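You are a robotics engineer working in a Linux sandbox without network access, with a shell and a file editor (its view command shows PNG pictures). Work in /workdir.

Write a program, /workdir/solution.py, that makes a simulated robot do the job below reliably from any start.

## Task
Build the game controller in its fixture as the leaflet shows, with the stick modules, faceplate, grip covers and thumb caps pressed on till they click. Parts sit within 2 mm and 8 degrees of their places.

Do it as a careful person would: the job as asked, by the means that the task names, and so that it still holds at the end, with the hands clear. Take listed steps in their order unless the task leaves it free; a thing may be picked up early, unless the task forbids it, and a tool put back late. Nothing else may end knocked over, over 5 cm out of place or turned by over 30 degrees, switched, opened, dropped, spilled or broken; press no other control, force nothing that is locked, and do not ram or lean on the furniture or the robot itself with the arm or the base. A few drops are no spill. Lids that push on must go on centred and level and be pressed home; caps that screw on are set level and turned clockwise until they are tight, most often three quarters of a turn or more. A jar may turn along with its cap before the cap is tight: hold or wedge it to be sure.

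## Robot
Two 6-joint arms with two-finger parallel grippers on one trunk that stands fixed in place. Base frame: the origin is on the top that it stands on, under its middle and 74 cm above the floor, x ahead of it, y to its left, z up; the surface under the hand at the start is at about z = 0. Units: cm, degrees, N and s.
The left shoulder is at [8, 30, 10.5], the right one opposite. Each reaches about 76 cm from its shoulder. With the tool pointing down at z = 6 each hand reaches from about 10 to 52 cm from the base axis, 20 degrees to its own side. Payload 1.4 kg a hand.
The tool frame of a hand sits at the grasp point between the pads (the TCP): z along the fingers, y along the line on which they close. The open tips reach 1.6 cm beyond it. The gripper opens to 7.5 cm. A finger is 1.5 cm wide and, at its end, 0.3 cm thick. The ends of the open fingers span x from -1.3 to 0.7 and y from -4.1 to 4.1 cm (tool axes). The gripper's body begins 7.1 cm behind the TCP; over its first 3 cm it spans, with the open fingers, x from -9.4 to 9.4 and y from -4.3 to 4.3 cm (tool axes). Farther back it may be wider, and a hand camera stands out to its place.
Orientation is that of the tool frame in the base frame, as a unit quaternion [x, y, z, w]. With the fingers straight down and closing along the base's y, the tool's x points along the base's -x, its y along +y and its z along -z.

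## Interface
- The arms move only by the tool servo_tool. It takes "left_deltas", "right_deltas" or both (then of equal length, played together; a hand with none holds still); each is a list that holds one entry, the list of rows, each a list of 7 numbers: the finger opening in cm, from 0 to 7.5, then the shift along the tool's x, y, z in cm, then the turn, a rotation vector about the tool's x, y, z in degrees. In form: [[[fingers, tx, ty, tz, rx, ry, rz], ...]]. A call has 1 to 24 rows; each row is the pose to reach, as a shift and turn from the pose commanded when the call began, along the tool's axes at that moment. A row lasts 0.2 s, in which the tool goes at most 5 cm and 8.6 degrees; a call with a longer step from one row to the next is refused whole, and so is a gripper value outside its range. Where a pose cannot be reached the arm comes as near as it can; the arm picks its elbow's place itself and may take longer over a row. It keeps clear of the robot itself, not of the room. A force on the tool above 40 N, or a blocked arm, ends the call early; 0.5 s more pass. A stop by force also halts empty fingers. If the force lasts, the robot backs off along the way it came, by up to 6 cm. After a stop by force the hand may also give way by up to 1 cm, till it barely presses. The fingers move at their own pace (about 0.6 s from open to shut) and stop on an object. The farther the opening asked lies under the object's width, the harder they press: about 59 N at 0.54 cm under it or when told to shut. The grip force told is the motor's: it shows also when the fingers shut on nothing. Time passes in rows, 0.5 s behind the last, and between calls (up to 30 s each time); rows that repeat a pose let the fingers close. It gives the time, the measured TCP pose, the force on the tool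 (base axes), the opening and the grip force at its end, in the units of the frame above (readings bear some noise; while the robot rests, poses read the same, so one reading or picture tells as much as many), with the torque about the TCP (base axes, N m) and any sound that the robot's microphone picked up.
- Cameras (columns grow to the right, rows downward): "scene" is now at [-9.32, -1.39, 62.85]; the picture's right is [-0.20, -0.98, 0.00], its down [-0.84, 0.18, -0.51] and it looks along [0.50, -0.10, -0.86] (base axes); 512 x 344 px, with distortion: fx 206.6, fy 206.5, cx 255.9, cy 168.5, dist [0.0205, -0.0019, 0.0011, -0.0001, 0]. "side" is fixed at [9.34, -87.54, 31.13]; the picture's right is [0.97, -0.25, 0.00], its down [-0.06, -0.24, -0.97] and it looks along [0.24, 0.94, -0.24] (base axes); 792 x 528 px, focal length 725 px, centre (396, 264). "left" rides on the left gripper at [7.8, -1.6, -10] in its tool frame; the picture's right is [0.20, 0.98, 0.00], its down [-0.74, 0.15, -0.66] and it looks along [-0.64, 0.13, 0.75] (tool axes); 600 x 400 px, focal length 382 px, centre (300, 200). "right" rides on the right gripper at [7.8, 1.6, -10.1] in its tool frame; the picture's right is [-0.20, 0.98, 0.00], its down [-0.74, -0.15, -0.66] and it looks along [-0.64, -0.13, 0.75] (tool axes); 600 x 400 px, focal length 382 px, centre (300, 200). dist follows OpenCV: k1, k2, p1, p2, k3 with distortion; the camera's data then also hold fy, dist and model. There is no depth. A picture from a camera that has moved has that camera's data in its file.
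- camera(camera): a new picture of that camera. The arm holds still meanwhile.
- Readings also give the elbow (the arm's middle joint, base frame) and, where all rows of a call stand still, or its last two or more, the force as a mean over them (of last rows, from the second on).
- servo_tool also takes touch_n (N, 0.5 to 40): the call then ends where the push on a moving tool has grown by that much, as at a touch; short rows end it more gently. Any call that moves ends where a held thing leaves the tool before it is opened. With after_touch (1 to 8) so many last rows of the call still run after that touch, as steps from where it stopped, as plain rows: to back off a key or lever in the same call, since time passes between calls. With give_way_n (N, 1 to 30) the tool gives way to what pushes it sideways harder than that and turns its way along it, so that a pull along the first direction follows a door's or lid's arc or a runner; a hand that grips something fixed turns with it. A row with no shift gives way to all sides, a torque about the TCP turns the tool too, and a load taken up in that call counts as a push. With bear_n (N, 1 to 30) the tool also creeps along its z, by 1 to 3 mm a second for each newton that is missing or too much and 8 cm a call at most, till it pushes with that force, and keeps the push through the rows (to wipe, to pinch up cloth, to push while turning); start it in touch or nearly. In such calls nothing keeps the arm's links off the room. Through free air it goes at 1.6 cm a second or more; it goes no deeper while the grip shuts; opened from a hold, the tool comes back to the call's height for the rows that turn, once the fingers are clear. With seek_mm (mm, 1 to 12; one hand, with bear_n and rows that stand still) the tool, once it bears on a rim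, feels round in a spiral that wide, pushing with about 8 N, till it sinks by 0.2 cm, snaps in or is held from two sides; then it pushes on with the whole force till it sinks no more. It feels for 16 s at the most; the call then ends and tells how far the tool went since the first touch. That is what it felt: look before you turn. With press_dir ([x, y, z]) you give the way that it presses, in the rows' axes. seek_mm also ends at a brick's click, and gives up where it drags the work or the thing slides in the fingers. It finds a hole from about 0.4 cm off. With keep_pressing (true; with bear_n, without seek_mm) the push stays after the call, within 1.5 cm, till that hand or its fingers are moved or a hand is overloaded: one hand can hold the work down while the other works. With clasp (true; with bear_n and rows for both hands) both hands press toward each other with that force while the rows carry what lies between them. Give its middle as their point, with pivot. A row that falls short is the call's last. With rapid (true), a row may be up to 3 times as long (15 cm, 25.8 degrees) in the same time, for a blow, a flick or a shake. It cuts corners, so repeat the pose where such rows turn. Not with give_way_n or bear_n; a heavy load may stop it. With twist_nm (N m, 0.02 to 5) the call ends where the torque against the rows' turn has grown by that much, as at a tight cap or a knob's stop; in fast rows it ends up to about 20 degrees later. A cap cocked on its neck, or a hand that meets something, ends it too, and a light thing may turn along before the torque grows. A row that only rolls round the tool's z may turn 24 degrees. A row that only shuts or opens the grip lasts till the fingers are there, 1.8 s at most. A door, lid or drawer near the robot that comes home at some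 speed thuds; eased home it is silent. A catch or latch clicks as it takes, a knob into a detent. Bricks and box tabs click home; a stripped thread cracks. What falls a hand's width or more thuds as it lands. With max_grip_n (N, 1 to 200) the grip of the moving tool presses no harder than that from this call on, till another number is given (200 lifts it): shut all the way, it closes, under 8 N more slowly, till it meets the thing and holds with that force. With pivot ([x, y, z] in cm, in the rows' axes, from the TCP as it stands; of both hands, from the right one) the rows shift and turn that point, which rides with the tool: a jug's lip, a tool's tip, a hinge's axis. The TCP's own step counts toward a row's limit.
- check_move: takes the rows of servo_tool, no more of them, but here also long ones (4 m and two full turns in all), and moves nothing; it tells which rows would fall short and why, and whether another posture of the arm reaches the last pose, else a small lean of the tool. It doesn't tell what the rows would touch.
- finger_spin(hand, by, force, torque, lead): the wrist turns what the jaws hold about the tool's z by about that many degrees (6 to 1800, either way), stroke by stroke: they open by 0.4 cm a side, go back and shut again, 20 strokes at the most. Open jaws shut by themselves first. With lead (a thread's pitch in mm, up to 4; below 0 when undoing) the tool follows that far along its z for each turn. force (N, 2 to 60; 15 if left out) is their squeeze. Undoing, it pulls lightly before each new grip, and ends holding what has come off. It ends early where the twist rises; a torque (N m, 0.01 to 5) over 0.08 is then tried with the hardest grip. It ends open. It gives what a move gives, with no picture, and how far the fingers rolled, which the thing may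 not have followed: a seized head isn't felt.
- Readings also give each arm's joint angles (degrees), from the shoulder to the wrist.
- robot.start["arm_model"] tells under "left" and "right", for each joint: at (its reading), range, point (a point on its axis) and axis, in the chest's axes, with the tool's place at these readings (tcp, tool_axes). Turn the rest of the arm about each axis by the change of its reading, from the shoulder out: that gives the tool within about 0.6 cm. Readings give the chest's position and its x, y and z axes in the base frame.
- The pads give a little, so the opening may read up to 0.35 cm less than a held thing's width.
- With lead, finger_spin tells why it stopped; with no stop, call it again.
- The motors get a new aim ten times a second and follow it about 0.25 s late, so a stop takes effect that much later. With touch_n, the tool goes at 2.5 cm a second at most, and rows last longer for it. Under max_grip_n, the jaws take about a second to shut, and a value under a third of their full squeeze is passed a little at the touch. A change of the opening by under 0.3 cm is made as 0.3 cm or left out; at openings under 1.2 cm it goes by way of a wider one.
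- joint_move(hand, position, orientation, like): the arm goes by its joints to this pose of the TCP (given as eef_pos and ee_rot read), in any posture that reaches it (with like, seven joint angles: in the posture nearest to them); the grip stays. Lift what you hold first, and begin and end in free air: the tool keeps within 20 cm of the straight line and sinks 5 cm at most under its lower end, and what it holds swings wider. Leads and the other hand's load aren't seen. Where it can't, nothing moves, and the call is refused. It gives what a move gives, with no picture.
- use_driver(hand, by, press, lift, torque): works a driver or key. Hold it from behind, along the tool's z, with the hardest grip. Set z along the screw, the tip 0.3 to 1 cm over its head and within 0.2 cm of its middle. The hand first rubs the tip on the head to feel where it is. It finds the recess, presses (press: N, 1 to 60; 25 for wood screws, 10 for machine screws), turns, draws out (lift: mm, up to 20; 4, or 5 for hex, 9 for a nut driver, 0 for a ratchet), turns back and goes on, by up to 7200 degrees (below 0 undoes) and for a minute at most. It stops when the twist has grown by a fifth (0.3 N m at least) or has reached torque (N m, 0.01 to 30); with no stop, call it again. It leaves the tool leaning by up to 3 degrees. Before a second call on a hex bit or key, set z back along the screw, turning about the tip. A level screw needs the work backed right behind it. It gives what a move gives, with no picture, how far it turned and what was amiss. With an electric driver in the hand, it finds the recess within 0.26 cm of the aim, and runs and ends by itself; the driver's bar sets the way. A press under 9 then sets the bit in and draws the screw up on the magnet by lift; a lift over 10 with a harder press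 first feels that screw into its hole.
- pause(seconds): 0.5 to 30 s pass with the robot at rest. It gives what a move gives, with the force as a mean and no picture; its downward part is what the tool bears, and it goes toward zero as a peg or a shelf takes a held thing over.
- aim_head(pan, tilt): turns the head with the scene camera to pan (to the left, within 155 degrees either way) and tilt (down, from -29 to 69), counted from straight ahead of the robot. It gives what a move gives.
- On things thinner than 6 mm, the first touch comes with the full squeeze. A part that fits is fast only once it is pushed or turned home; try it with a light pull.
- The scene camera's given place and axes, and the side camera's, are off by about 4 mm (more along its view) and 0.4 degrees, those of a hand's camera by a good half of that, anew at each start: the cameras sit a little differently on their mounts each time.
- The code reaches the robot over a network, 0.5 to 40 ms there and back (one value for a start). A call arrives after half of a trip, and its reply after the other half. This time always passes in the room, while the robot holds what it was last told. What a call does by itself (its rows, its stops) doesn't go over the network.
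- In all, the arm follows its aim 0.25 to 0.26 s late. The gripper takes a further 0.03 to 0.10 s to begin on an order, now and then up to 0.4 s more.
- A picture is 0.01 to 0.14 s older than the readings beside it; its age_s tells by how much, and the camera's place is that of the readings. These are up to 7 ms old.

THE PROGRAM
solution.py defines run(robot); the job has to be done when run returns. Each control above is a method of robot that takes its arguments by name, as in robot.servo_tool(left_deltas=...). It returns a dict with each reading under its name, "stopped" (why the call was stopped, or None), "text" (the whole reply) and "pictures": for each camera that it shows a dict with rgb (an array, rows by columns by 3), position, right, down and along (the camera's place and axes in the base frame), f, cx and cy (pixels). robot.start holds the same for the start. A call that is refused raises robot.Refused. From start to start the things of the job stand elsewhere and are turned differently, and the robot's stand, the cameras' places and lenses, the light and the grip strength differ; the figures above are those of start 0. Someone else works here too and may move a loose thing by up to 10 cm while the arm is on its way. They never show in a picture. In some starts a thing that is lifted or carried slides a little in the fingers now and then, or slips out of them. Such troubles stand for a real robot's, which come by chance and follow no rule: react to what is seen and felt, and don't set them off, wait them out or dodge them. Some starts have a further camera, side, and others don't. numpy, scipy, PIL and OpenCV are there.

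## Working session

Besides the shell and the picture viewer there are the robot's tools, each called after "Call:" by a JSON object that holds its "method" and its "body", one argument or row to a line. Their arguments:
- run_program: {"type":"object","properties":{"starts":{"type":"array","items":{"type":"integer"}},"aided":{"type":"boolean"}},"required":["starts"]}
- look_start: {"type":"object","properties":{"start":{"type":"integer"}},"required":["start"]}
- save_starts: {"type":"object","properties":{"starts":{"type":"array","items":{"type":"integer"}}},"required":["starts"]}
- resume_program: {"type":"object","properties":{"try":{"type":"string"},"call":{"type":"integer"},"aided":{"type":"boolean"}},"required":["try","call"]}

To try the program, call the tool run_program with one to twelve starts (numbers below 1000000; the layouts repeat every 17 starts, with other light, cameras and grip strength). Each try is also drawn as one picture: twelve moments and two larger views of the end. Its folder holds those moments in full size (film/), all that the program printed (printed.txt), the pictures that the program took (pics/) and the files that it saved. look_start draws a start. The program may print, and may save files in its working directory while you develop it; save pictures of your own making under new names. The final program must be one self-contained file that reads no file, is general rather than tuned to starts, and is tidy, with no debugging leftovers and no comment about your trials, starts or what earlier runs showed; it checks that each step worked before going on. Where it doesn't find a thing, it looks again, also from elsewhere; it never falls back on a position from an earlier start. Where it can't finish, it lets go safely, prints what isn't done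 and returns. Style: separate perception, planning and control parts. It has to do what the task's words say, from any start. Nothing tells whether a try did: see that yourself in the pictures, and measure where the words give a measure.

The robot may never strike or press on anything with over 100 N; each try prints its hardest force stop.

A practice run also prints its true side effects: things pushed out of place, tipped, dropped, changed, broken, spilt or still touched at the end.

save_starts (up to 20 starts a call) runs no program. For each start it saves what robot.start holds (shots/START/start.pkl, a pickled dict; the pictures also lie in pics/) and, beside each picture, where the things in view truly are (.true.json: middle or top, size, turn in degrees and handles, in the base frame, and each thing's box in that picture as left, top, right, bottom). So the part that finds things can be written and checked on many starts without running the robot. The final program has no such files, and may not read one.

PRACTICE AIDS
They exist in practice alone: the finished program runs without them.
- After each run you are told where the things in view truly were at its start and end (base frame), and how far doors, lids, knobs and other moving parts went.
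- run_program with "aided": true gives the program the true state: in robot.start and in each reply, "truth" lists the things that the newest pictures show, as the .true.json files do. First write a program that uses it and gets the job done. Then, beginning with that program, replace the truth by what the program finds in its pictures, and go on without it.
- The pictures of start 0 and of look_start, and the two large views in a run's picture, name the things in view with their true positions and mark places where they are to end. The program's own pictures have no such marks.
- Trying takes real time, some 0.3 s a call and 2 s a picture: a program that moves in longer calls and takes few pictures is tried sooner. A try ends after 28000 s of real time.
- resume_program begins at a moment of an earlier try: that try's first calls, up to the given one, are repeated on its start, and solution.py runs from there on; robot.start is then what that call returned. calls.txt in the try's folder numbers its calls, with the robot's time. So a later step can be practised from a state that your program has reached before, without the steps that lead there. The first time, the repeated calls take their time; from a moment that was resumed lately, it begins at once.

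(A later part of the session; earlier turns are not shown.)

```bash
cd /workdir; ls; wc -l src/* dev/*.py dev/exp/*; cat src/10_geometry.py
```

```text
dev
pics
runs
shots
solution.py
src
start0
   242 src/10_geometry.py
   152 src/20_models.py
   258 src/30_fitting.py
   174 src/40_chain.py
    92 src/45_eyes.py
   130 src/50_space.py
    98 src/60_arm.py
    26 dev/a6.py
    15 dev/a6b.py
    12 dev/a7.py
    20 dev/a8.py
    15 dev/a9.py
    13 dev/c1.py
    40 dev/c2.py
    31 dev/cal1.py
    41 dev/cal2.py
    15 dev/cal3.py
    28 dev/core.py
    25 dev/crop.py
    20 dev/f2.py
    26 dev/f3.py
    11 dev/f4.py
    42 dev/fixm.py
    11 dev/g1.py
    38 dev/g2.py
    17 dev/g3.py
     8 dev/g4.py
    37 dev/g5.py
    42 dev/g6.py
    34 dev/g7.py
    16 dev/k1.py
    10 dev/k2.py
    12 dev/lay.py
    91 dev/litfit.py
    11 dev/m1.py
    10 dev/m2.py
    16 dev/m3.py
    11 dev/m4.py
    13 dev/m5.py
    89 dev/modelfit.py
    15 dev/mont.py
    37 dev/ortho.py
    20 dev/ortho2.py
    16 dev/pc.py
    19 dev/plot.py
    16 dev/recal.py
     7 dev/rot.py
     5 dev/setf.py
    80 dev/sfm.py
    13 dev/t1.py
    11 dev/t2.py
    17 dev/t3.py
   149 dev/xlib.py
    14 dev/exp/e1.py
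    40 dev/exp/e10.py
    23 dev/exp/e2.py
    25 dev/exp/e3.py
    43 dev/exp/e4.py
    29 dev/exp/e5.py
    20 dev/exp/e6.py
    22 dev/exp/e7.py
    13 dev/exp/e8.py
    13 dev/exp/e9.py
    63 dev/exp/x.py
  2702 total
import re

import cv2
import numpy as np
from scipy.optimize import least_squares
from scipy.spatial import Delaunay
from scipy.spatial.transform import Rotation

# =====================================================================================
# Geometry: rigid transforms and meshes (cm; degrees unless a name says otherwise)
# =====================================================================================

DEG = np.pi / 180


def rot(vector):
    """Rotation matrix of a rotation vector in degrees."""
    return cv2.Rodrigues(np.asarray(vector, float) * DEG)[0]


def rotvec(matrix):
    return Rotation.from_matrix(matrix).as_rotvec() / DEG


def pose(position=(0, 0, 0), rotation=None):
    result = np.eye(4)
    result[:3, 3] = position
    if rotation is not None:
        result[:3, :3] = rotation
    return result


def flat(x=0.0, y=0.0, z=0.0, yaw=0.0):
    return pose((x, y, z), rot((0, 0, yaw)))


def inv(transform):
    back = transform[:3, :3].T
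    return pose(-back @ transform[:3, 3], back)


def apply(transform, points):
    return np.asarray(points) @ transform[:3, :3].T + transform[:3, 3]


def carried(transforms, points):
    """Points placed by each of a stack of transforms."""
    return points @ np.swapaxes(transforms[..., :3, :3], -1, -2) + transforms[..., None, :3, 3]


def lowest(transforms, points):
    return carried(transforms, points)[..., 2].min(-1)


def step_of(twist):
    """Transform of a shift and a rotation vector."""
    return pose(twist[:3], rot(twist[3:]))


def twist_of(transform):
    return np.r_[transform[:3, 3], rotvec(transform[:3, :3])]


def skew(v):
    return np.array([[0, -v[2], v[1]], [v[2], 0, -v[0]], [-v[1], v[0], 0]])


def adjoint(transform):
    """Carries a small twist from a transform's inner frame to its outer frame."""
    turn = transform[:3, :3]
    result = np.zeros((6, 6))
    result[:3, :3] = result[3:, 3:] = turn
    result[:3, 3:] = skew(transform[:3, 3]) @ turn * DEG
    return result


def yaw_of(transform):
    m = transform
    return np.arctan2(m[1, 0] - m[0, 1], m[0, 0] + m[1, 1]) / DEG


def tilt_of(transform):
    return np.arccos(np.clip(transform[2, 2], -1, 1)) / DEG


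def wrap(angle, period=360.0):
    return (angle + period / 2) % period - period / 2


def unit(v):
    return v / np.maximum(np.linalg.norm(v, axis=-1, keepdims=True), 1e-12)


def spread(*sigmas):
    """Covariance with these standard deviations."""
    return np.diag(np.square(np.array(sigmas, float)))


def rect(x0, x1, y0, y1):
    return np.array([(x0, y0), (x1, y0), (x1, y1), (x0, y1)], float)


def arc(x, y, radius, first, last, count):
    angle = np.linspace(first, last, count) * DEG
    return np.c_[x + radius * np.cos(angle), y + radius * np.sin(angle)]


def circle(x, y, radius, count=20):
    return arc(x, y, radius, 0, 360, count + 1)[:-1]


def counterclockwise(outline):
    outline = np.asarray(outline, float)
    x, y = outline[:, 0], outline[:, 1]
    return outline if x @ np.roll(y, -1) > y @ np.roll(x, -1) else outline[::-1]


def inset(outline, distance):
    """Outline with each side moved inward."""
    outline = counterclockwise(outline)
    side = unit(np.roll(outline, -1, 0) - outline)
    after = np.c_[-side[:, 1], side[:, 0]]
    before = np.roll(after, 1, 0)
    return outline + distance * (before + after) / (1 + (before * after).sum(1))[:, None]


def inside(outline, points):
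    a, b = outline[None], np.roll(outline, -1, 0)[None]
    x, y = points[:, :1], points[:, 1:2]
    straddles = (a[..., 1] > y) != (b[..., 1] > y)
    along = (y - a[..., 1]) / np.where(straddles, b[..., 1] - a[..., 1], 1)
    return (straddles & (x < a[..., 0] + along * (b[..., 0] - a[..., 0]))).sum(1) % 2 == 1


def triangles_of(loops):
    """Counterclockwise triangles (n, 3, 2) that fill the first loop without the others."""
    if len(loops) == 1 and cv2.isContourConvex(loops[0].astype(np.float32)):
        loop = loops[0]
        return np.array([loop[[0, k, k + 1]] for k in range(1, len(loop) - 1)])
    loops = list(loops)
    for _ in range(8):
        points = np.vstack(loops)
        corners = Delaunay(points).simplices
        have = {frozenset(pair) for t in corners for pair in (t[:2], t[1:], t[::2])}
        first, complete = 0, True
        for k, loop in enumerate(loops):
            n = len(loop)
            missing = [i for i in range(n) if {first + i, first + (i + 1) % n} not in have]
            middles = (loop + np.roll(loop, -1, 0))[missing] / 2
            loops[k] = np.insert(loop, np.array(missing, int) + 1, middles, 0)
            first, complete = first + n, complete and not missing
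        if complete:
            break
    triangles = points[corners]
    within = sum(inside(loop, triangles.mean(1)) for loop in loops) % 2 == 1
    return np.array([counterclockwise(t) for t in triangles[within]])


class Mesh:
    """Coloured triangles, and the edges between faces with the normals on both sides."""

    def __init__(self, triangles, colours, edges, edge_normals):
        self.triangles, self.colours = triangles, colours
        self.edges, self.edge_normals = edges, edge_normals
        self.normals = unit(np.cross(triangles[:, 1] - triangles[:, 0], triangles[:, 2] - triangles[:, 0]))
        self.points = triangles.reshape(-1, 3)

    def moved(self, transform):
        turn = transform[:3, :3]
        order = slice(None, None, 1 if np.linalg.det(turn) > 0 else -1)
        return Mesh(apply(transform, self.triangles[:, order]), self.colours,
                    apply(transform, self.edges), self.edge_normals @ turn.T)

    def mirrored(self):
        return self.moved(np.diag([1.0, -1.0, 1.0, 1.0]))


def join(*meshes):
    return Mesh(*(np.concatenate([getattr(m, name) for m in meshes])
                  for name in ("triangles", "colours", "edges", "edge_normals")))


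def both_sides(mesh):
    return join(mesh, mesh.mirrored())


def loft(levels, colour, holes=(), top_colour=None):
    """Solid through the outlines [(outline, z), ...] from below, with holes right through."""
    low, high = levels[0][1], levels[-1][1]
    outer = [(counterclockwise(outline), z) for outline, z in levels]
    holes = [counterclockwise(hole)[::-1] for hole in holes]
    triangles, edges, normals = [], [], []
    for wall in [outer] + [[(hole, low), (hole, high)] for hole in holes]:
        rings = np.array([np.c_[outline, np.full(len(outline), z)] for outline, z in wall])
        ahead = np.roll(rings, -1, 1)
        a, b, c, d = rings[:-1], ahead[:-1], ahead[1:], rings[1:]
        facing = unit(np.cross(c - a, d - b))
        up = np.broadcast_to([0.0, 0.0, 1.0], rings[:1].shape)
        stack = np.concatenate([-up, facing, up])
        triangles += [np.stack([a, b, c], 2), np.stack([a, c, d], 2)]
        edges += [np.stack([rings, ahead], 2), np.stack([a, d], 2)]
        normals += [np.stack([stack[:-1], stack[1:]], 2), np.stack([np.roll(facing, 1, 1), facing], 2)]
    for (outline, z), order in ((outer[0], -1), (outer[-1], 1)):
        cap = triangles_of([outline] + holes)[:, ::order]
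        triangles.append(np.concatenate([cap, np.full(cap.shape[:2] + (1,), z)], 2))
    triangles = np.concatenate([t.reshape(-1, 3, 3) for t in triangles])
    colours = np.tile(np.array(colour, float), (len(triangles), 1))
    if top_colour is not None:
        colours[-len(cap):] = top_colour
    return Mesh(triangles, colours, np.concatenate([e.reshape(-1, 2, 3) for e in edges]),
                np.concatenate([n.reshape(-1, 2, 3) for n in normals]))


def prism(outline, low, high, colour, holes=(), top_colour=None):
    return loft([(outline, low), (outline, high)], colour, holes, top_colour)


def frame(outline, width, low, high, colour):
    return prism(outline, low, high, colour, [inset(outline, width)])


def lathe(profile, colour, x=0.0, y=0.0, count=20):
    """Round solid with the profile [(radius, z), ...]."""
    return loft([(circle(x, y, radius, count), z) for radius, z in profile], colour)


def post(radius, low, high, colour, x=0.0, y=0.0):
    return lathe([(radius, low), (radius, high)], colour, x, y, 12 if radius < 0.45 else 24)


def pebble(x0, x1, y0, y1, low, high, radius, colour):
    """Box with rounded edges."""
    def outline(r):
        corners = rect(x1 - radius, x0 + radius, y1 - radius, y0 + radius)
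        return np.vstack([arc(*corner, r, 90 * k, 90 * k + 90, 4) for k, corner in enumerate(corners)])

    rise = [(outline(r), radius - h) for h, r in arc(0, 0, radius, 2, 90, 4)]
    return loft([(o, low + h) for o, h in rise] + [(o, high - h) for o, h in rise[::-1]], colour)


def both(half):
    return -half, half
```

```bash
cd /workdir; cat src/20_models.py
```

```text
# =====================================================================================
# The things: shapes of the fingers, the fixture and the parts
# The fixture's frame lies on the table, x toward the shoulder buttons and y to the left.
# =====================================================================================

TABLE = np.array([95.0, 125.0, 125.0])
STEEL, BLOCK, SHELL, FINGER = (138, 142, 135), (55, 90, 125), (56, 59, 58), (45, 45, 45)
ORANGE, PURPLE = (160, 85, 32), (88, 55, 100)
TIP = 1.56

# The shut finger on the tool's +y side, in sections: z, then from x to x and from y to y.
FINGER_SECTIONS = np.array([
    (-7.6, -9.3, 0.61, 0.45, 2.55), (-5.2, -7.64, 0.61, 0.33, 2.43), (-3.3, -4.88, 0.6, 0.215, 1.64),
    (-1.19, -3.0, 0.594, 0.085, 0.758), (0.86, -1.15, 0.565, -0.01, 0.41), (TIP, -0.51, 0.55, 0.01, 0.28)])
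FINGERTIPS = np.c_[rect(-0.51, 0.55, -0.28, 0.28), np.full(4, TIP + 0.12)]
ONE_FINGER = loft([(rect(*sides), z) for z, *sides in FINGER_SECTIONS], FINGER)


def fingers(opening):
    return both_sides(ONE_FINGER.moved(flat(y=opening / 2)))


def body_outline(front, back, half_width, radius, flare):
    corner = arc(back - radius, half_width - radius, radius, 0, 88, 7)
    return np.vstack([corner, [(front, half_width + flare), (front, -half_width - flare)], corner[::-1] * (1, -1)])


def grip_outline():
    root = -1.073
    return np.array([(root, 7.882), (root, 4.403), (-3.922, 5.286), (-4.541, 5.738), (-4.829, 6.454),
                     (-4.693, 7.202), (-4.183, 7.770), (-3.444, 7.986)])


def fixture_mesh():
    deck, floor, rim, blocks = 1.207, 1.547, 2.731, 2.106
    front, back, half, radius, wall = -0.945, 4.747, 7.776, 2.400, 0.244
    notch_in, notch_out, pin_x, pin_y, seat, grip_floor, lip = 3.153, 4.838, 3.146, 3.195, 2.451, 2.257, 0.254
    plate = prism(rect(-6.088, 6.763, *both(9.921)), 0, deck, TABLE, top_colour=STEEL)
    upper = plate.edges[:, :, 2].min(1) > 0.5
    plate.edges, plate.edge_normals = plate.edges[upper], plate.edge_normals[upper]
    outer, inner = (body_outline(front + d, back - d, half - d, radius - d, 0.098) for d in (0, wall))
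    walls = np.vstack([[(back, notch_out)], outer, [(back, -notch_out), (back - wall, -notch_out)],
                       inner[::-1], [(back - wall, notch_out)]])
    grip, hollow = grip_outline(), lip + 0.177
    side = join(prism(rect(-0.727, 1.222, 7.958, 8.964), deck, blocks, BLOCK),
                prism(rect(4.100, back, 2.999, 4.993), floor, 2.019, SHELL),
                post(0.381, floor, seat, SHELL, pin_x, pin_y), post(0.171, seat, 3.585, SHELL, pin_x, pin_y),
                prism(rect(-0.349, 0.040, 5.101, 6.089), floor, 2.538, SHELL),
                loft([(inset(grip, 0.351), deck), (grip, 1.653), (grip, rim)], SHELL, [inset(grip, hollow)]),
                frame(inset(grip, lip), hollow - lip, rim, 3.031, SHELL),
                prism(inset(grip, lip + 0.1), deck, grip_floor, (48, 50, 50)),
                frame(rect(-3.160, -1.441, 5.528, 7.455), 0.131, grip_floor, 2.691, SHELL),
                prism(rect(-1.12, -0.89, 4.55, 7.77), deck, rim, SHELL))
    return join(plate, both_sides(side), prism(walls, floor, rim, SHELL),
                prism(rect(-2.030, -1.022, *both(2.968)), deck, blocks, BLOCK),
                prism(rect(4.815, 5.813, *both(2.171)), deck, blocks, BLOCK),
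                prism(rect(back - wall, back, *both(notch_in)), floor, rim, SHELL),
                loft([(inner, deck), (outer, floor)], SHELL, top_colour=(48, 50, 50)),
                frame(rect(-0.349, 3.031, *both(2.487)), 0.143, floor, 2.029, SHELL))


FIXTURE = fixture_mesh()


def battery_mesh():
    return pebble(*both(1.498), *both(2.299), 0, 1.057, 0.176, (60, 100, 171))


def motor_mesh():
    def axle(radius, first, last, height, colour):
        return lathe([(radius, first), (radius, last)], colour, count=16).moved(pose((0, 0, height), rot((0, -90, 0))))

    end, top = 0.667, 1.404
    return join(pebble(*both(end), *both(0.8), 0, top, 0.275, (135, 138, 124)),
                prism(rect(end - 0.05, 0.748, *both(0.714)), 0.105, 1.316, (167, 65, 60)),
                axle(0.07, end, 1.0, 1.044, STEEL), axle(0.426, 0.924, 1.340, 0.975, (150, 120, 35)))


def shoulder_mesh():
    grey, neck, top = (135, 135, 138), 0.138, 1.577
    return join(pebble(neck, 0.885, *both(1.211), 0, 1.580, 0.216, grey),
                prism(rect(*both(neck), *both(0.809)), 0, top, grey),
                prism(rect(-0.441, -neck, *both(0.988)), 0, top, grey))


def board_mesh():
    top, pad, back, half = 0.161, (140, 145, 133), 2.166, 7.182
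    side = np.array([(-back, half), (1.354, half), (back, 6.379)])
    holes = [circle(1.570, sign * 3.189, 0.206, 12) for sign in (1, -1)]
    deep, left, right = 1.216, 1.263, 1.473
    socket = np.array([(-deep, left), (-deep, -right), (0.524, -right), (deep, -0.773), (deep, left)])
    sockets = [frame(socket, 0.148, top, 0.439, colour).moved(flat(-0.819, sign * 2.099))
               for sign, colour in ((1, ORANGE), (-1, PURPLE))]
    return join(prism(np.vstack([side, side[::-1] * (1, -1)]), 0, top, (50, 100, 60), holes), *sockets,
                post(1.102, top, 0.939, pad, 0.482, 5.291), post(1.576, top, 0.944, pad, 0.488, -5.305),
                pebble(1.280, 2.077, *both(0.800), top, 0.987, 0.1, pad),
                prism(rect(-1.605, -0.620, *both(0.487)), top, 0.261, (40, 40, 38)),
                prism(rect(0.076, 0.488, *both(0.308)), top, 0.235, STEEL))


def module_mesh(colour):
    deep, left, right, base, cube, top = 1.049, 1.099, 1.302, 0.276, 0.659, 1.376
    plate = np.array([(-deep, left), (-deep, -right), (0.449, -right), (deep, -0.707), (deep, left)])
    half = 0.467
    arch = np.vstack([arc(0.912, 0, half, -90, 90, 7), [(base, half), (base, -half)]])
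    pot = prism(arch, cube, 0.919, colour).moved(pose(rotation=np.array([[0, 0, 1], [0, -1, 0], [1, 0, 0]])))
    return join(prism(plate, 0, base, colour), prism(rect(*both(cube), *both(cube)), base, top, STEEL, [circle(0, 0, 0.467)]),
                post(0.5, base, top - 0.03, (95, 90, 80)), post(0.197, top - 0.03, 2.103, STEEL), pot, pot.moved(flat(yaw=90)),
                prism(rect(*both(0.352), -1.143, -cube), base, 0.782, (125, 120, 112)))


def cover_mesh():
    outline = grip_outline() - (-2.9, 6.3)
    edge = [(0, 0), (0, 1.3), (0.07, 1.58), (0.22, 1.77), (0.5, 1.88)]
    return loft([(inset(outline, by), z) for by, z in edge], (46, 48, 46))


def faceplate_mesh():
    white, top, under = (185, 190, 175), 2.068, 1.671
    outline = body_outline(*both(2.834), 7.773, 2.371, 0.110)
    row, cluster, step = 0.149, 5.308, 1.203
    holes = [rect(*both(0.499), *both(0.500)) + (row, cluster), rect(*both(0.496), *both(0.947)) + (1.352, 0)]
    holes += [circle(-1.153, sign * 2.103, 1.050, 24) for sign in (1, -1)]
    holes += [circle(x, y, 0.598) for x, y in circle(row, -cluster, step, 4)]
    return join(prism(outline, under, top, white, holes), frame(outline, 0.24, 0, under, white))


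def button_mesh(colour):
    radius = 0.535
    return lathe([(radius, 0), (radius, 1.493), (0.490, 1.653)], colour, count=24)


def pad_mesh():
    black, arm, stem, under = (28, 29, 27), rect(*both(1.268), *both(0.425)), 0.433, 1.479
    cross = np.vstack([apply(flat(yaw=yaw), np.c_[[arm[1], arm[2], arm[2, [1, 1]]], np.zeros(3)])[:, :2] for yaw in range(0, 360, 90)])
    return join(prism(rect(*both(stem), *both(stem)), 0, under, black), prism(cross, under, 1.930, black))


def centre_mesh():
    return prism(rect(*both(0.421), *both(0.868)), 0, 1.532, (80, 86, 86))


def cap_mesh(colour):
    stem, under = 0.445, 1.099
    head = [(0.671, under), (0.840, 1.283), (0.855, 1.326), (0.885, 1.692)]
    return join(lathe([(stem, 0), (stem, under)], colour), lathe(head, colour, count=24))


def tray_mesh():
    corners = rect(*both(10.526), *both(9.293))[[2, 3, 0, 1]]
    outline = np.vstack([arc(*corner, 0.635, 90 * k, 90 * k + 90, 4) for k, corner in enumerate(corners)])
    return join(prism(inset(outline, 0.25), 0, 0.417, (125, 128, 135)), frame(outline, 0.249, 0, 0.695, (110, 113, 120)))
```

```bash
cd /workdir; cat src/30_fitting.py
```

```text
# =====================================================================================
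# Perception, part 1: drawing meshes into a camera and fitting their edges to a picture
# =====================================================================================


class View:
    """A picture with its lens. Poses given to its methods lead from a mesh to the camera."""

    def __init__(self, picture):
        self.rgb = np.ascontiguousarray(picture["rgb"], np.uint8)
        self.f = float(picture["f"])
        self.centre = np.array([picture["cx"], picture["cy"]], float) - 0.5
        self.height, self.width = self.rgb.shape[:2]
        self.smooth = cv2.GaussianBlur(self.rgb.astype(np.float32), (0, 0), 0.6)
        self.hidden = None

    def project(self, points):
        return points[..., :2] / np.maximum(points[..., 2:], 0.1) * self.f + self.centre

    def rays(self, pixels):
        xy = (np.asarray(pixels, float) - self.centre) / self.f
        return np.concatenate([xy, np.ones_like(xy[..., :1])], -1)

    def window(self, points, margin):
        pixels = self.project(points)
        low = np.clip(np.floor(pixels.min(0)) - margin, 0, (self.width, self.height))
        high = np.clip(np.ceil(pixels.max(0)) + margin + 1, 0, (self.width, self.height))
        return (*low.astype(int), *high.astype(int))


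def expand(first, counts):
    """For runs of consecutive integers: which run each member is of, and its value."""
    run = np.repeat(np.arange(len(counts)), counts)
    return run, np.arange(len(run)) + (first - np.cumsum(counts) + counts)[run]


class Drawing:
    """Z-buffer of the items [(mesh, pose), ...] within a window of a view."""

    def __init__(self, view, items, window, up):
        self.x0, self.y0, x1, y1 = window
        width, height = max(x1 - self.x0, 1), max(y1 - self.y0, 1)
        corners = np.concatenate([apply(at, mesh.triangles) for mesh, at in items])
        normals = np.concatenate([mesh.normals @ at[:3, :3].T for mesh, at in items])
        owners = np.concatenate([np.full(len(mesh.normals), k) for k, (mesh, _) in enumerate(items)])
        colours = np.concatenate([mesh.colours for mesh, _ in items])
        offset = (normals * corners[:, 0]).sum(1)
        pixels = view.project(corners) - (self.x0, self.y0)
        low, high = pixels.min(1), pixels.max(1)
        keep = ((offset < -1e-4) & (corners[..., 2].min(1) > 0.5) & (high >= 0).all(1)
                & (low <= (width - 1, height - 1)).all(1))
        pixels, normals, offset = pixels[keep], normals[keep], offset[keep]
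        slope = normals[:, :2] / (view.f * offset[:, None])
        planes = np.c_[slope, normals[:, 2] / offset + slope @ ((self.x0, self.y0) - view.centre)]
        top = np.maximum(np.ceil(low[keep, 1]), 0).astype(int)
        bottom = np.minimum(np.floor(high[keep, 1]), height - 1).astype(int)
        of_row, y = expand(top, np.maximum(bottom - top + 1, 0))
        a, b = pixels[of_row], np.roll(pixels, -1, 1)[of_row]
        share = (y[:, None] - a[..., 1]) / (b[..., 1] - a[..., 1] + 1e-12)
        x = a[..., 0] + share * (b[..., 0] - a[..., 0])
        crosses = (share >= 0) & (share <= 1)
        left = np.clip(np.ceil(np.where(crosses, x, 1e6).min(1)), 0, width).astype(int)
        right = np.clip(np.floor(np.where(crosses, x, -1e6).max(1)), -1, width - 1).astype(int)
        span, x = expand(left, np.maximum(right - left + 1, 0))
        nearness = (planes[of_row, 1] * y + planes[of_row, 2])[span] + planes[of_row, 0][span] * x
        buffer = np.zeros(width * height, np.int64)
        np.maximum.at(buffer, (y * width)[span] + x, ((nearness * 1e8).astype(np.int64) << 16) + of_row[span] + 1)
        self.face = (buffer & 0xFFFF).reshape(height, width)
        self.planes = np.vstack([np.zeros(3), planes])
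        self.owners = np.r_[-1, owners[keep]]
        self.normals = np.vstack([up, normals])
        self.paints = np.vstack([np.zeros(3), colours[keep]])
        self.shades = 0.7 + 0.3 * np.maximum(self.normals @ up, -0.5)

    def faces_at(self, pixels):
        height, width = self.face.shape
        x = np.clip(np.rint(pixels[..., 0]).astype(int) - self.x0, 0, width - 1)
        y = np.clip(np.rint(pixels[..., 1]).astype(int) - self.y0, 0, height - 1)
        return self.face[y, x]

    def depth(self, faces, pixels):
        plane = self.planes[faces]
        nearness = (plane[..., :2] * (pixels - (self.x0, self.y0))).sum(-1) + plane[..., 2]
        return 1 / np.maximum(nearness, 1e-4)


class Edges:
    """Points on a mesh's visible edges, with the places where the picture has such an edge."""

    def __init__(self, view, mesh, at, others, up, ground, spacing=3.0, drawing=None):
        self.view = view
        eye = inv(at)[:3, 3]
        facing = (mesh.edge_normals * (eye - mesh.edges[:, :1])).sum(2) > 0
        sharp = (mesh.edge_normals[:, 0] * mesh.edge_normals[:, 1]).sum(1) < 0.8
        ends = apply(at, mesh.edges)
        which = np.flatnonzero(((facing[:, 0] != facing[:, 1]) | facing[:, 0] & sharp) & (ends[..., 2].min(1) > 1))
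        ends = view.project(ends[which])
        along = ends[:, 1] - ends[:, 0]
        length = np.linalg.norm(along, axis=1)
        counts = np.where(length > 1, np.maximum(np.rint(length / spacing), 1), 0).astype(int)
        run, k = expand(np.zeros(len(counts), int), counts)
        self.edge, self.share = which[run], ((k + 0.5) / counts[run])[:, None]
        self.weight = np.minimum(length[run] / counts[run] / spacing, 1)
        self.points = mesh.edges[self.edge, 0] * (1 - self.share) + mesh.edges[self.edge, 1] * self.share
        self.normal = (unit(along) @ np.array([[0.0, 1.0], [-1.0, 0.0]]))[run]
        self.pixels = view.project(apply(at, self.points))
        self._keep(((self.pixels > 2) & (self.pixels < (view.width - 3, view.height - 3))).all(1))
        if view.hidden is not None:
            self._keep(~view.hidden[self.pixels[:, 1].astype(int), self.pixels[:, 0].astype(int)])
        self.contrast = np.zeros((len(self.edge), 3))
        self.outline = np.zeros(len(self.edge), bool)
        if not len(self.edge):
            return
        placed = apply(at, self.points)
        drawing = drawing or Drawing(view, [(mesh, at)] + list(others), view.window(placed, 5), up)
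        offsets = np.array([-2.4, -1.0, 0.0, 1.0, 2.4])
        faces = drawing.faces_at(self.pixels[:, None] + offsets[:, None] * self.normal[:, None])
        gap = drawing.depth(faces, self.pixels[:, None]) - placed[:, 2:]
        owners = drawing.owners[faces]
        paints = np.where(owners[..., None] < 0, ground, drawing.paints[faces])
        colours = paints * drawing.shades[faces][..., None]
        self.contrast = colours[:, 3] - colours[:, 1]
        self.outline = (owners[:, 1] == 0) != (owners[:, 3] == 0)
        strength = np.abs(self.contrast).max(1)
        crowding = np.maximum(np.abs(colours[:, 0] - colours[:, 1]), np.abs(colours[:, 4] - colours[:, 3])).max(1)
        self.weight *= np.where(crowding > 0.5 * strength, 0.3, 1.0)
        rounded = ~sharp[self.edge] & (gap[:, 1:4].max(1) > 0.1) & (gap[:, 1:4].min(1) > -0.7)
        covered = (gap[:, 1:4] < -0.04).any(1) & ~rounded | ((gap < -0.3) & (owners > 0)).any(1)
        self._keep(~covered & ((strength > 2) | self.outline))

    def _keep(self, chosen):
        for name in ("edge", "share", "weight", "points", "normal", "pixels", "contrast", "outline"):
            if hasattr(self, name):
                setattr(self, name, getattr(self, name)[chosen])

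    def responses(self, reach):
        """How much the picture looks like the expected edge, each pixel along the normals."""
        across = np.arange(-reach - 2, reach + 3)[:, None] * self.normal[:, None] + self.pixels[:, None]
        along = self.normal[:, None, ::-1] * (1.2, -1.2)
        profile = sum(cv2.remap(self.view.smooth, (across + k * along).astype(np.float32), None,
                                cv2.INTER_LINEAR, borderMode=cv2.BORDER_REPLICATE) for k in (-1, 0, 1)) / 3
        change = profile[:, 2:] - profile[:, :-2]
        light = change.mean(2)
        level = profile[:, 1:-1] + 4
        tint = change - level * (light / level.mean(2))[..., None]
        wanted_light = self.contrast.mean(1)
        wanted_tint = self.contrast - wanted_light[:, None]
        coloured = np.linalg.norm(wanted_tint, axis=1) > 12
        certain = np.where(coloured, np.abs(wanted_light) > 45, np.abs(wanted_light) > 4)
        light = light * np.where(wanted_light < 0, -1, 1)[:, None]
        light = np.where(light > 0, light, -light * np.where(certain, 0.25, 1.0)[:, None])
        agreeing = ((change - change.mean(2, keepdims=True)) * unit(wanted_tint)[:, None]).sum(2)
        hue = np.linalg.norm(tint, axis=2)
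        response = np.where(coloured[:, None], np.hypot(np.maximum(agreeing, 0), 0.6 * light), light)
        response *= np.where(coloured[:, None] & (agreeing < 0) & (hue > 4), 0.3, 1.0)
        if self.view.hidden is not None:
            x = np.clip(across[:, 1:-1, 0], 0, self.view.width - 1).astype(int)
            y = np.clip(across[:, 1:-1, 1], 0, self.view.height - 1).astype(int)
            response[self.view.hidden[y, x]] = 0
        return response

    def search(self, reach):
        """Keeps the three best edge places within reach of each point."""
        response = self.responses(reach)
        before, middle, after = response[:, :-2], response[:, 1:-1], response[:, 2:]
        peak = np.where((middle >= before) & (middle > after), middle, 0)
        best = np.argsort(-peak, 1)[:, :3]
        fine = 0.5 * (after - before) / np.maximum(2 * middle - before - after, 1e-6)
        self.found = best - reach + np.clip(np.take_along_axis(fine, best, 1), -0.5, 0.5)
        strength = np.take_along_axis(peak, best, 1)
        self.trust = strength ** 2 / (strength ** 2 + 25) * np.sqrt(strength / np.maximum(strength[:, :1], 1e-6))

    def residuals(self, at, scale):
        """Pixel distances to the likeliest edge places, their weights, and their slopes by position."""
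        placed = apply(at, self.points)
        moved = ((self.view.project(placed) - self.pixels) * self.normal).sum(1)
        distance = moved[:, None] - self.found
        belief = self.trust / (1 + (distance / scale) ** 2) ** 2
        rows, best = np.arange(len(moved)), belief.argmax(1)
        depth = np.maximum(placed[:, 2:], 0.1)
        slope = np.c_[self.normal, -(self.normal * placed[:, :2] / depth).sum(1)] * self.view.f / depth
        return distance[rows, best], belief[rows, best] * self.weight, slope @ at[:3, :3]

    def equations(self, at, scale):
        """Normal equations for a twist in the mesh's frame."""
        distance, weight, slope = self.residuals(at, scale)
        jacobian = np.c_[slope, np.cross(self.points, slope) * DEG]
        return (jacobian.T * weight) @ jacobian, (jacobian.T * weight) @ distance

    def support(self, at):
        """Share of the expected edges that the picture shows in place."""
        return self.residuals(at, 1.5)[1].sum() / max(self.weight.sum(), 1e-6)


class Fit:
    """The pose of a mesh in a camera's frame that best lays its edges on the picture's."""

    ROUGH = ((12, 6, 3), (6, 3, 2), (3, 1.5, 1))
    FINE = ((6, 3, 2), (3, 1.5, 1))
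    PIXEL_NOISE = 0.8

    def __init__(self, view, mesh, expected, covariance, up, others=(), carried=(), ground=TABLE, stages=FINE, at=None):
        """Others stand still in the camera's frame; carried meshes move along but aren't fitted."""
        self.at = expected if at is None else at
        prior, self.information, self.support = np.linalg.inv(covariance), np.zeros((6, 6)), 0.0
        spacing = 4.0 if len(mesh.edges) > 600 else 2.0
        for reach, first, last in stages:
            self.edges = Edges(view, mesh, self.at, [*others, *((m, self.at) for m in carried)], up, ground, spacing)
            if len(self.edges.edge) < 8:
                break
            self.edges.search(reach)
            for scale in np.geomspace(first, last, 4):
                matrix, vector = (term * spacing / 4 / self.PIXEL_NOISE ** 2 for term in self.edges.equations(self.at, scale))
                away = twist_of(inv(expected) @ self.at)
                self.at = self.at @ step_of(-np.linalg.solve(matrix + prior, vector + prior @ away))
            self.information, self.support = matrix, self.edges.support(self.at)
        self.covariance = np.linalg.inv(self.information + prior)
        self.length = self.edges.weight.sum() * spacing


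def aimed(view, at, shift):
    """The pose after turning the camera so that the mesh moves by these pixels."""
    old = unit(at[:3, 3])
    new = unit(view.rays(view.project(at[:3, 3]) + shift))
    return pose(rotation=rot(np.cross(old, new) / DEG)) @ at


def peaks(score, count, apart):
    """Columns and rows of the highest separate peaks."""
    score, found = score.copy(), []
    for _ in range(count):
        row, column = np.unravel_index(score.argmax(), score.shape)
        found.append((column, row))
        score[max(row - apart, 0):row + apart + 1, max(column - apart, 0):column + apart + 1] = -np.inf
    return np.array(found)


def likely_shifts(view, mesh, at, up, reach, count, scale=3):
    """Pixel shifts at which a drawing of the mesh looks most like the picture."""
    drawing = Drawing(view, [(mesh, at)], (0, 0, view.width, view.height), up)
    drawn = drawing.face > 0
    painted = np.where(drawn[..., None], (drawing.paints * drawing.shades[:, None])[drawing.face], TABLE)
    seen = np.ones(drawn.shape) if view.hidden is None else ~view.hidden

    def small(image):
        return cv2.resize(image.astype(np.float32), None, fx=1 / scale, fy=1 / scale, interpolation=cv2.INTER_AREA)

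    def features(image, mask):
        light = np.log(image + 10)
        feature = np.dstack([light.mean(2), 1.5 * (light[..., 2] - light[..., 0])])
        weight = mask[..., None]
        local = cv2.GaussianBlur(feature * weight, (0, 0), 8) / (cv2.GaussianBlur(mask, (0, 0), 8)[..., None] + 1e-3)
        return np.clip(feature - local, -0.5, 0.5) * weight

    margin = reach // scale
    picture = cv2.copyMakeBorder(features(small(view.smooth), small(seen)), *[margin] * 4, cv2.BORDER_CONSTANT)
    pattern = features(small(painted), small(cv2.dilate(drawn.astype(np.uint8), np.ones((15, 15)))))
    return (peaks(cv2.matchTemplate(picture, pattern, cv2.TM_CCORR), count, 3) - margin) * scale
```

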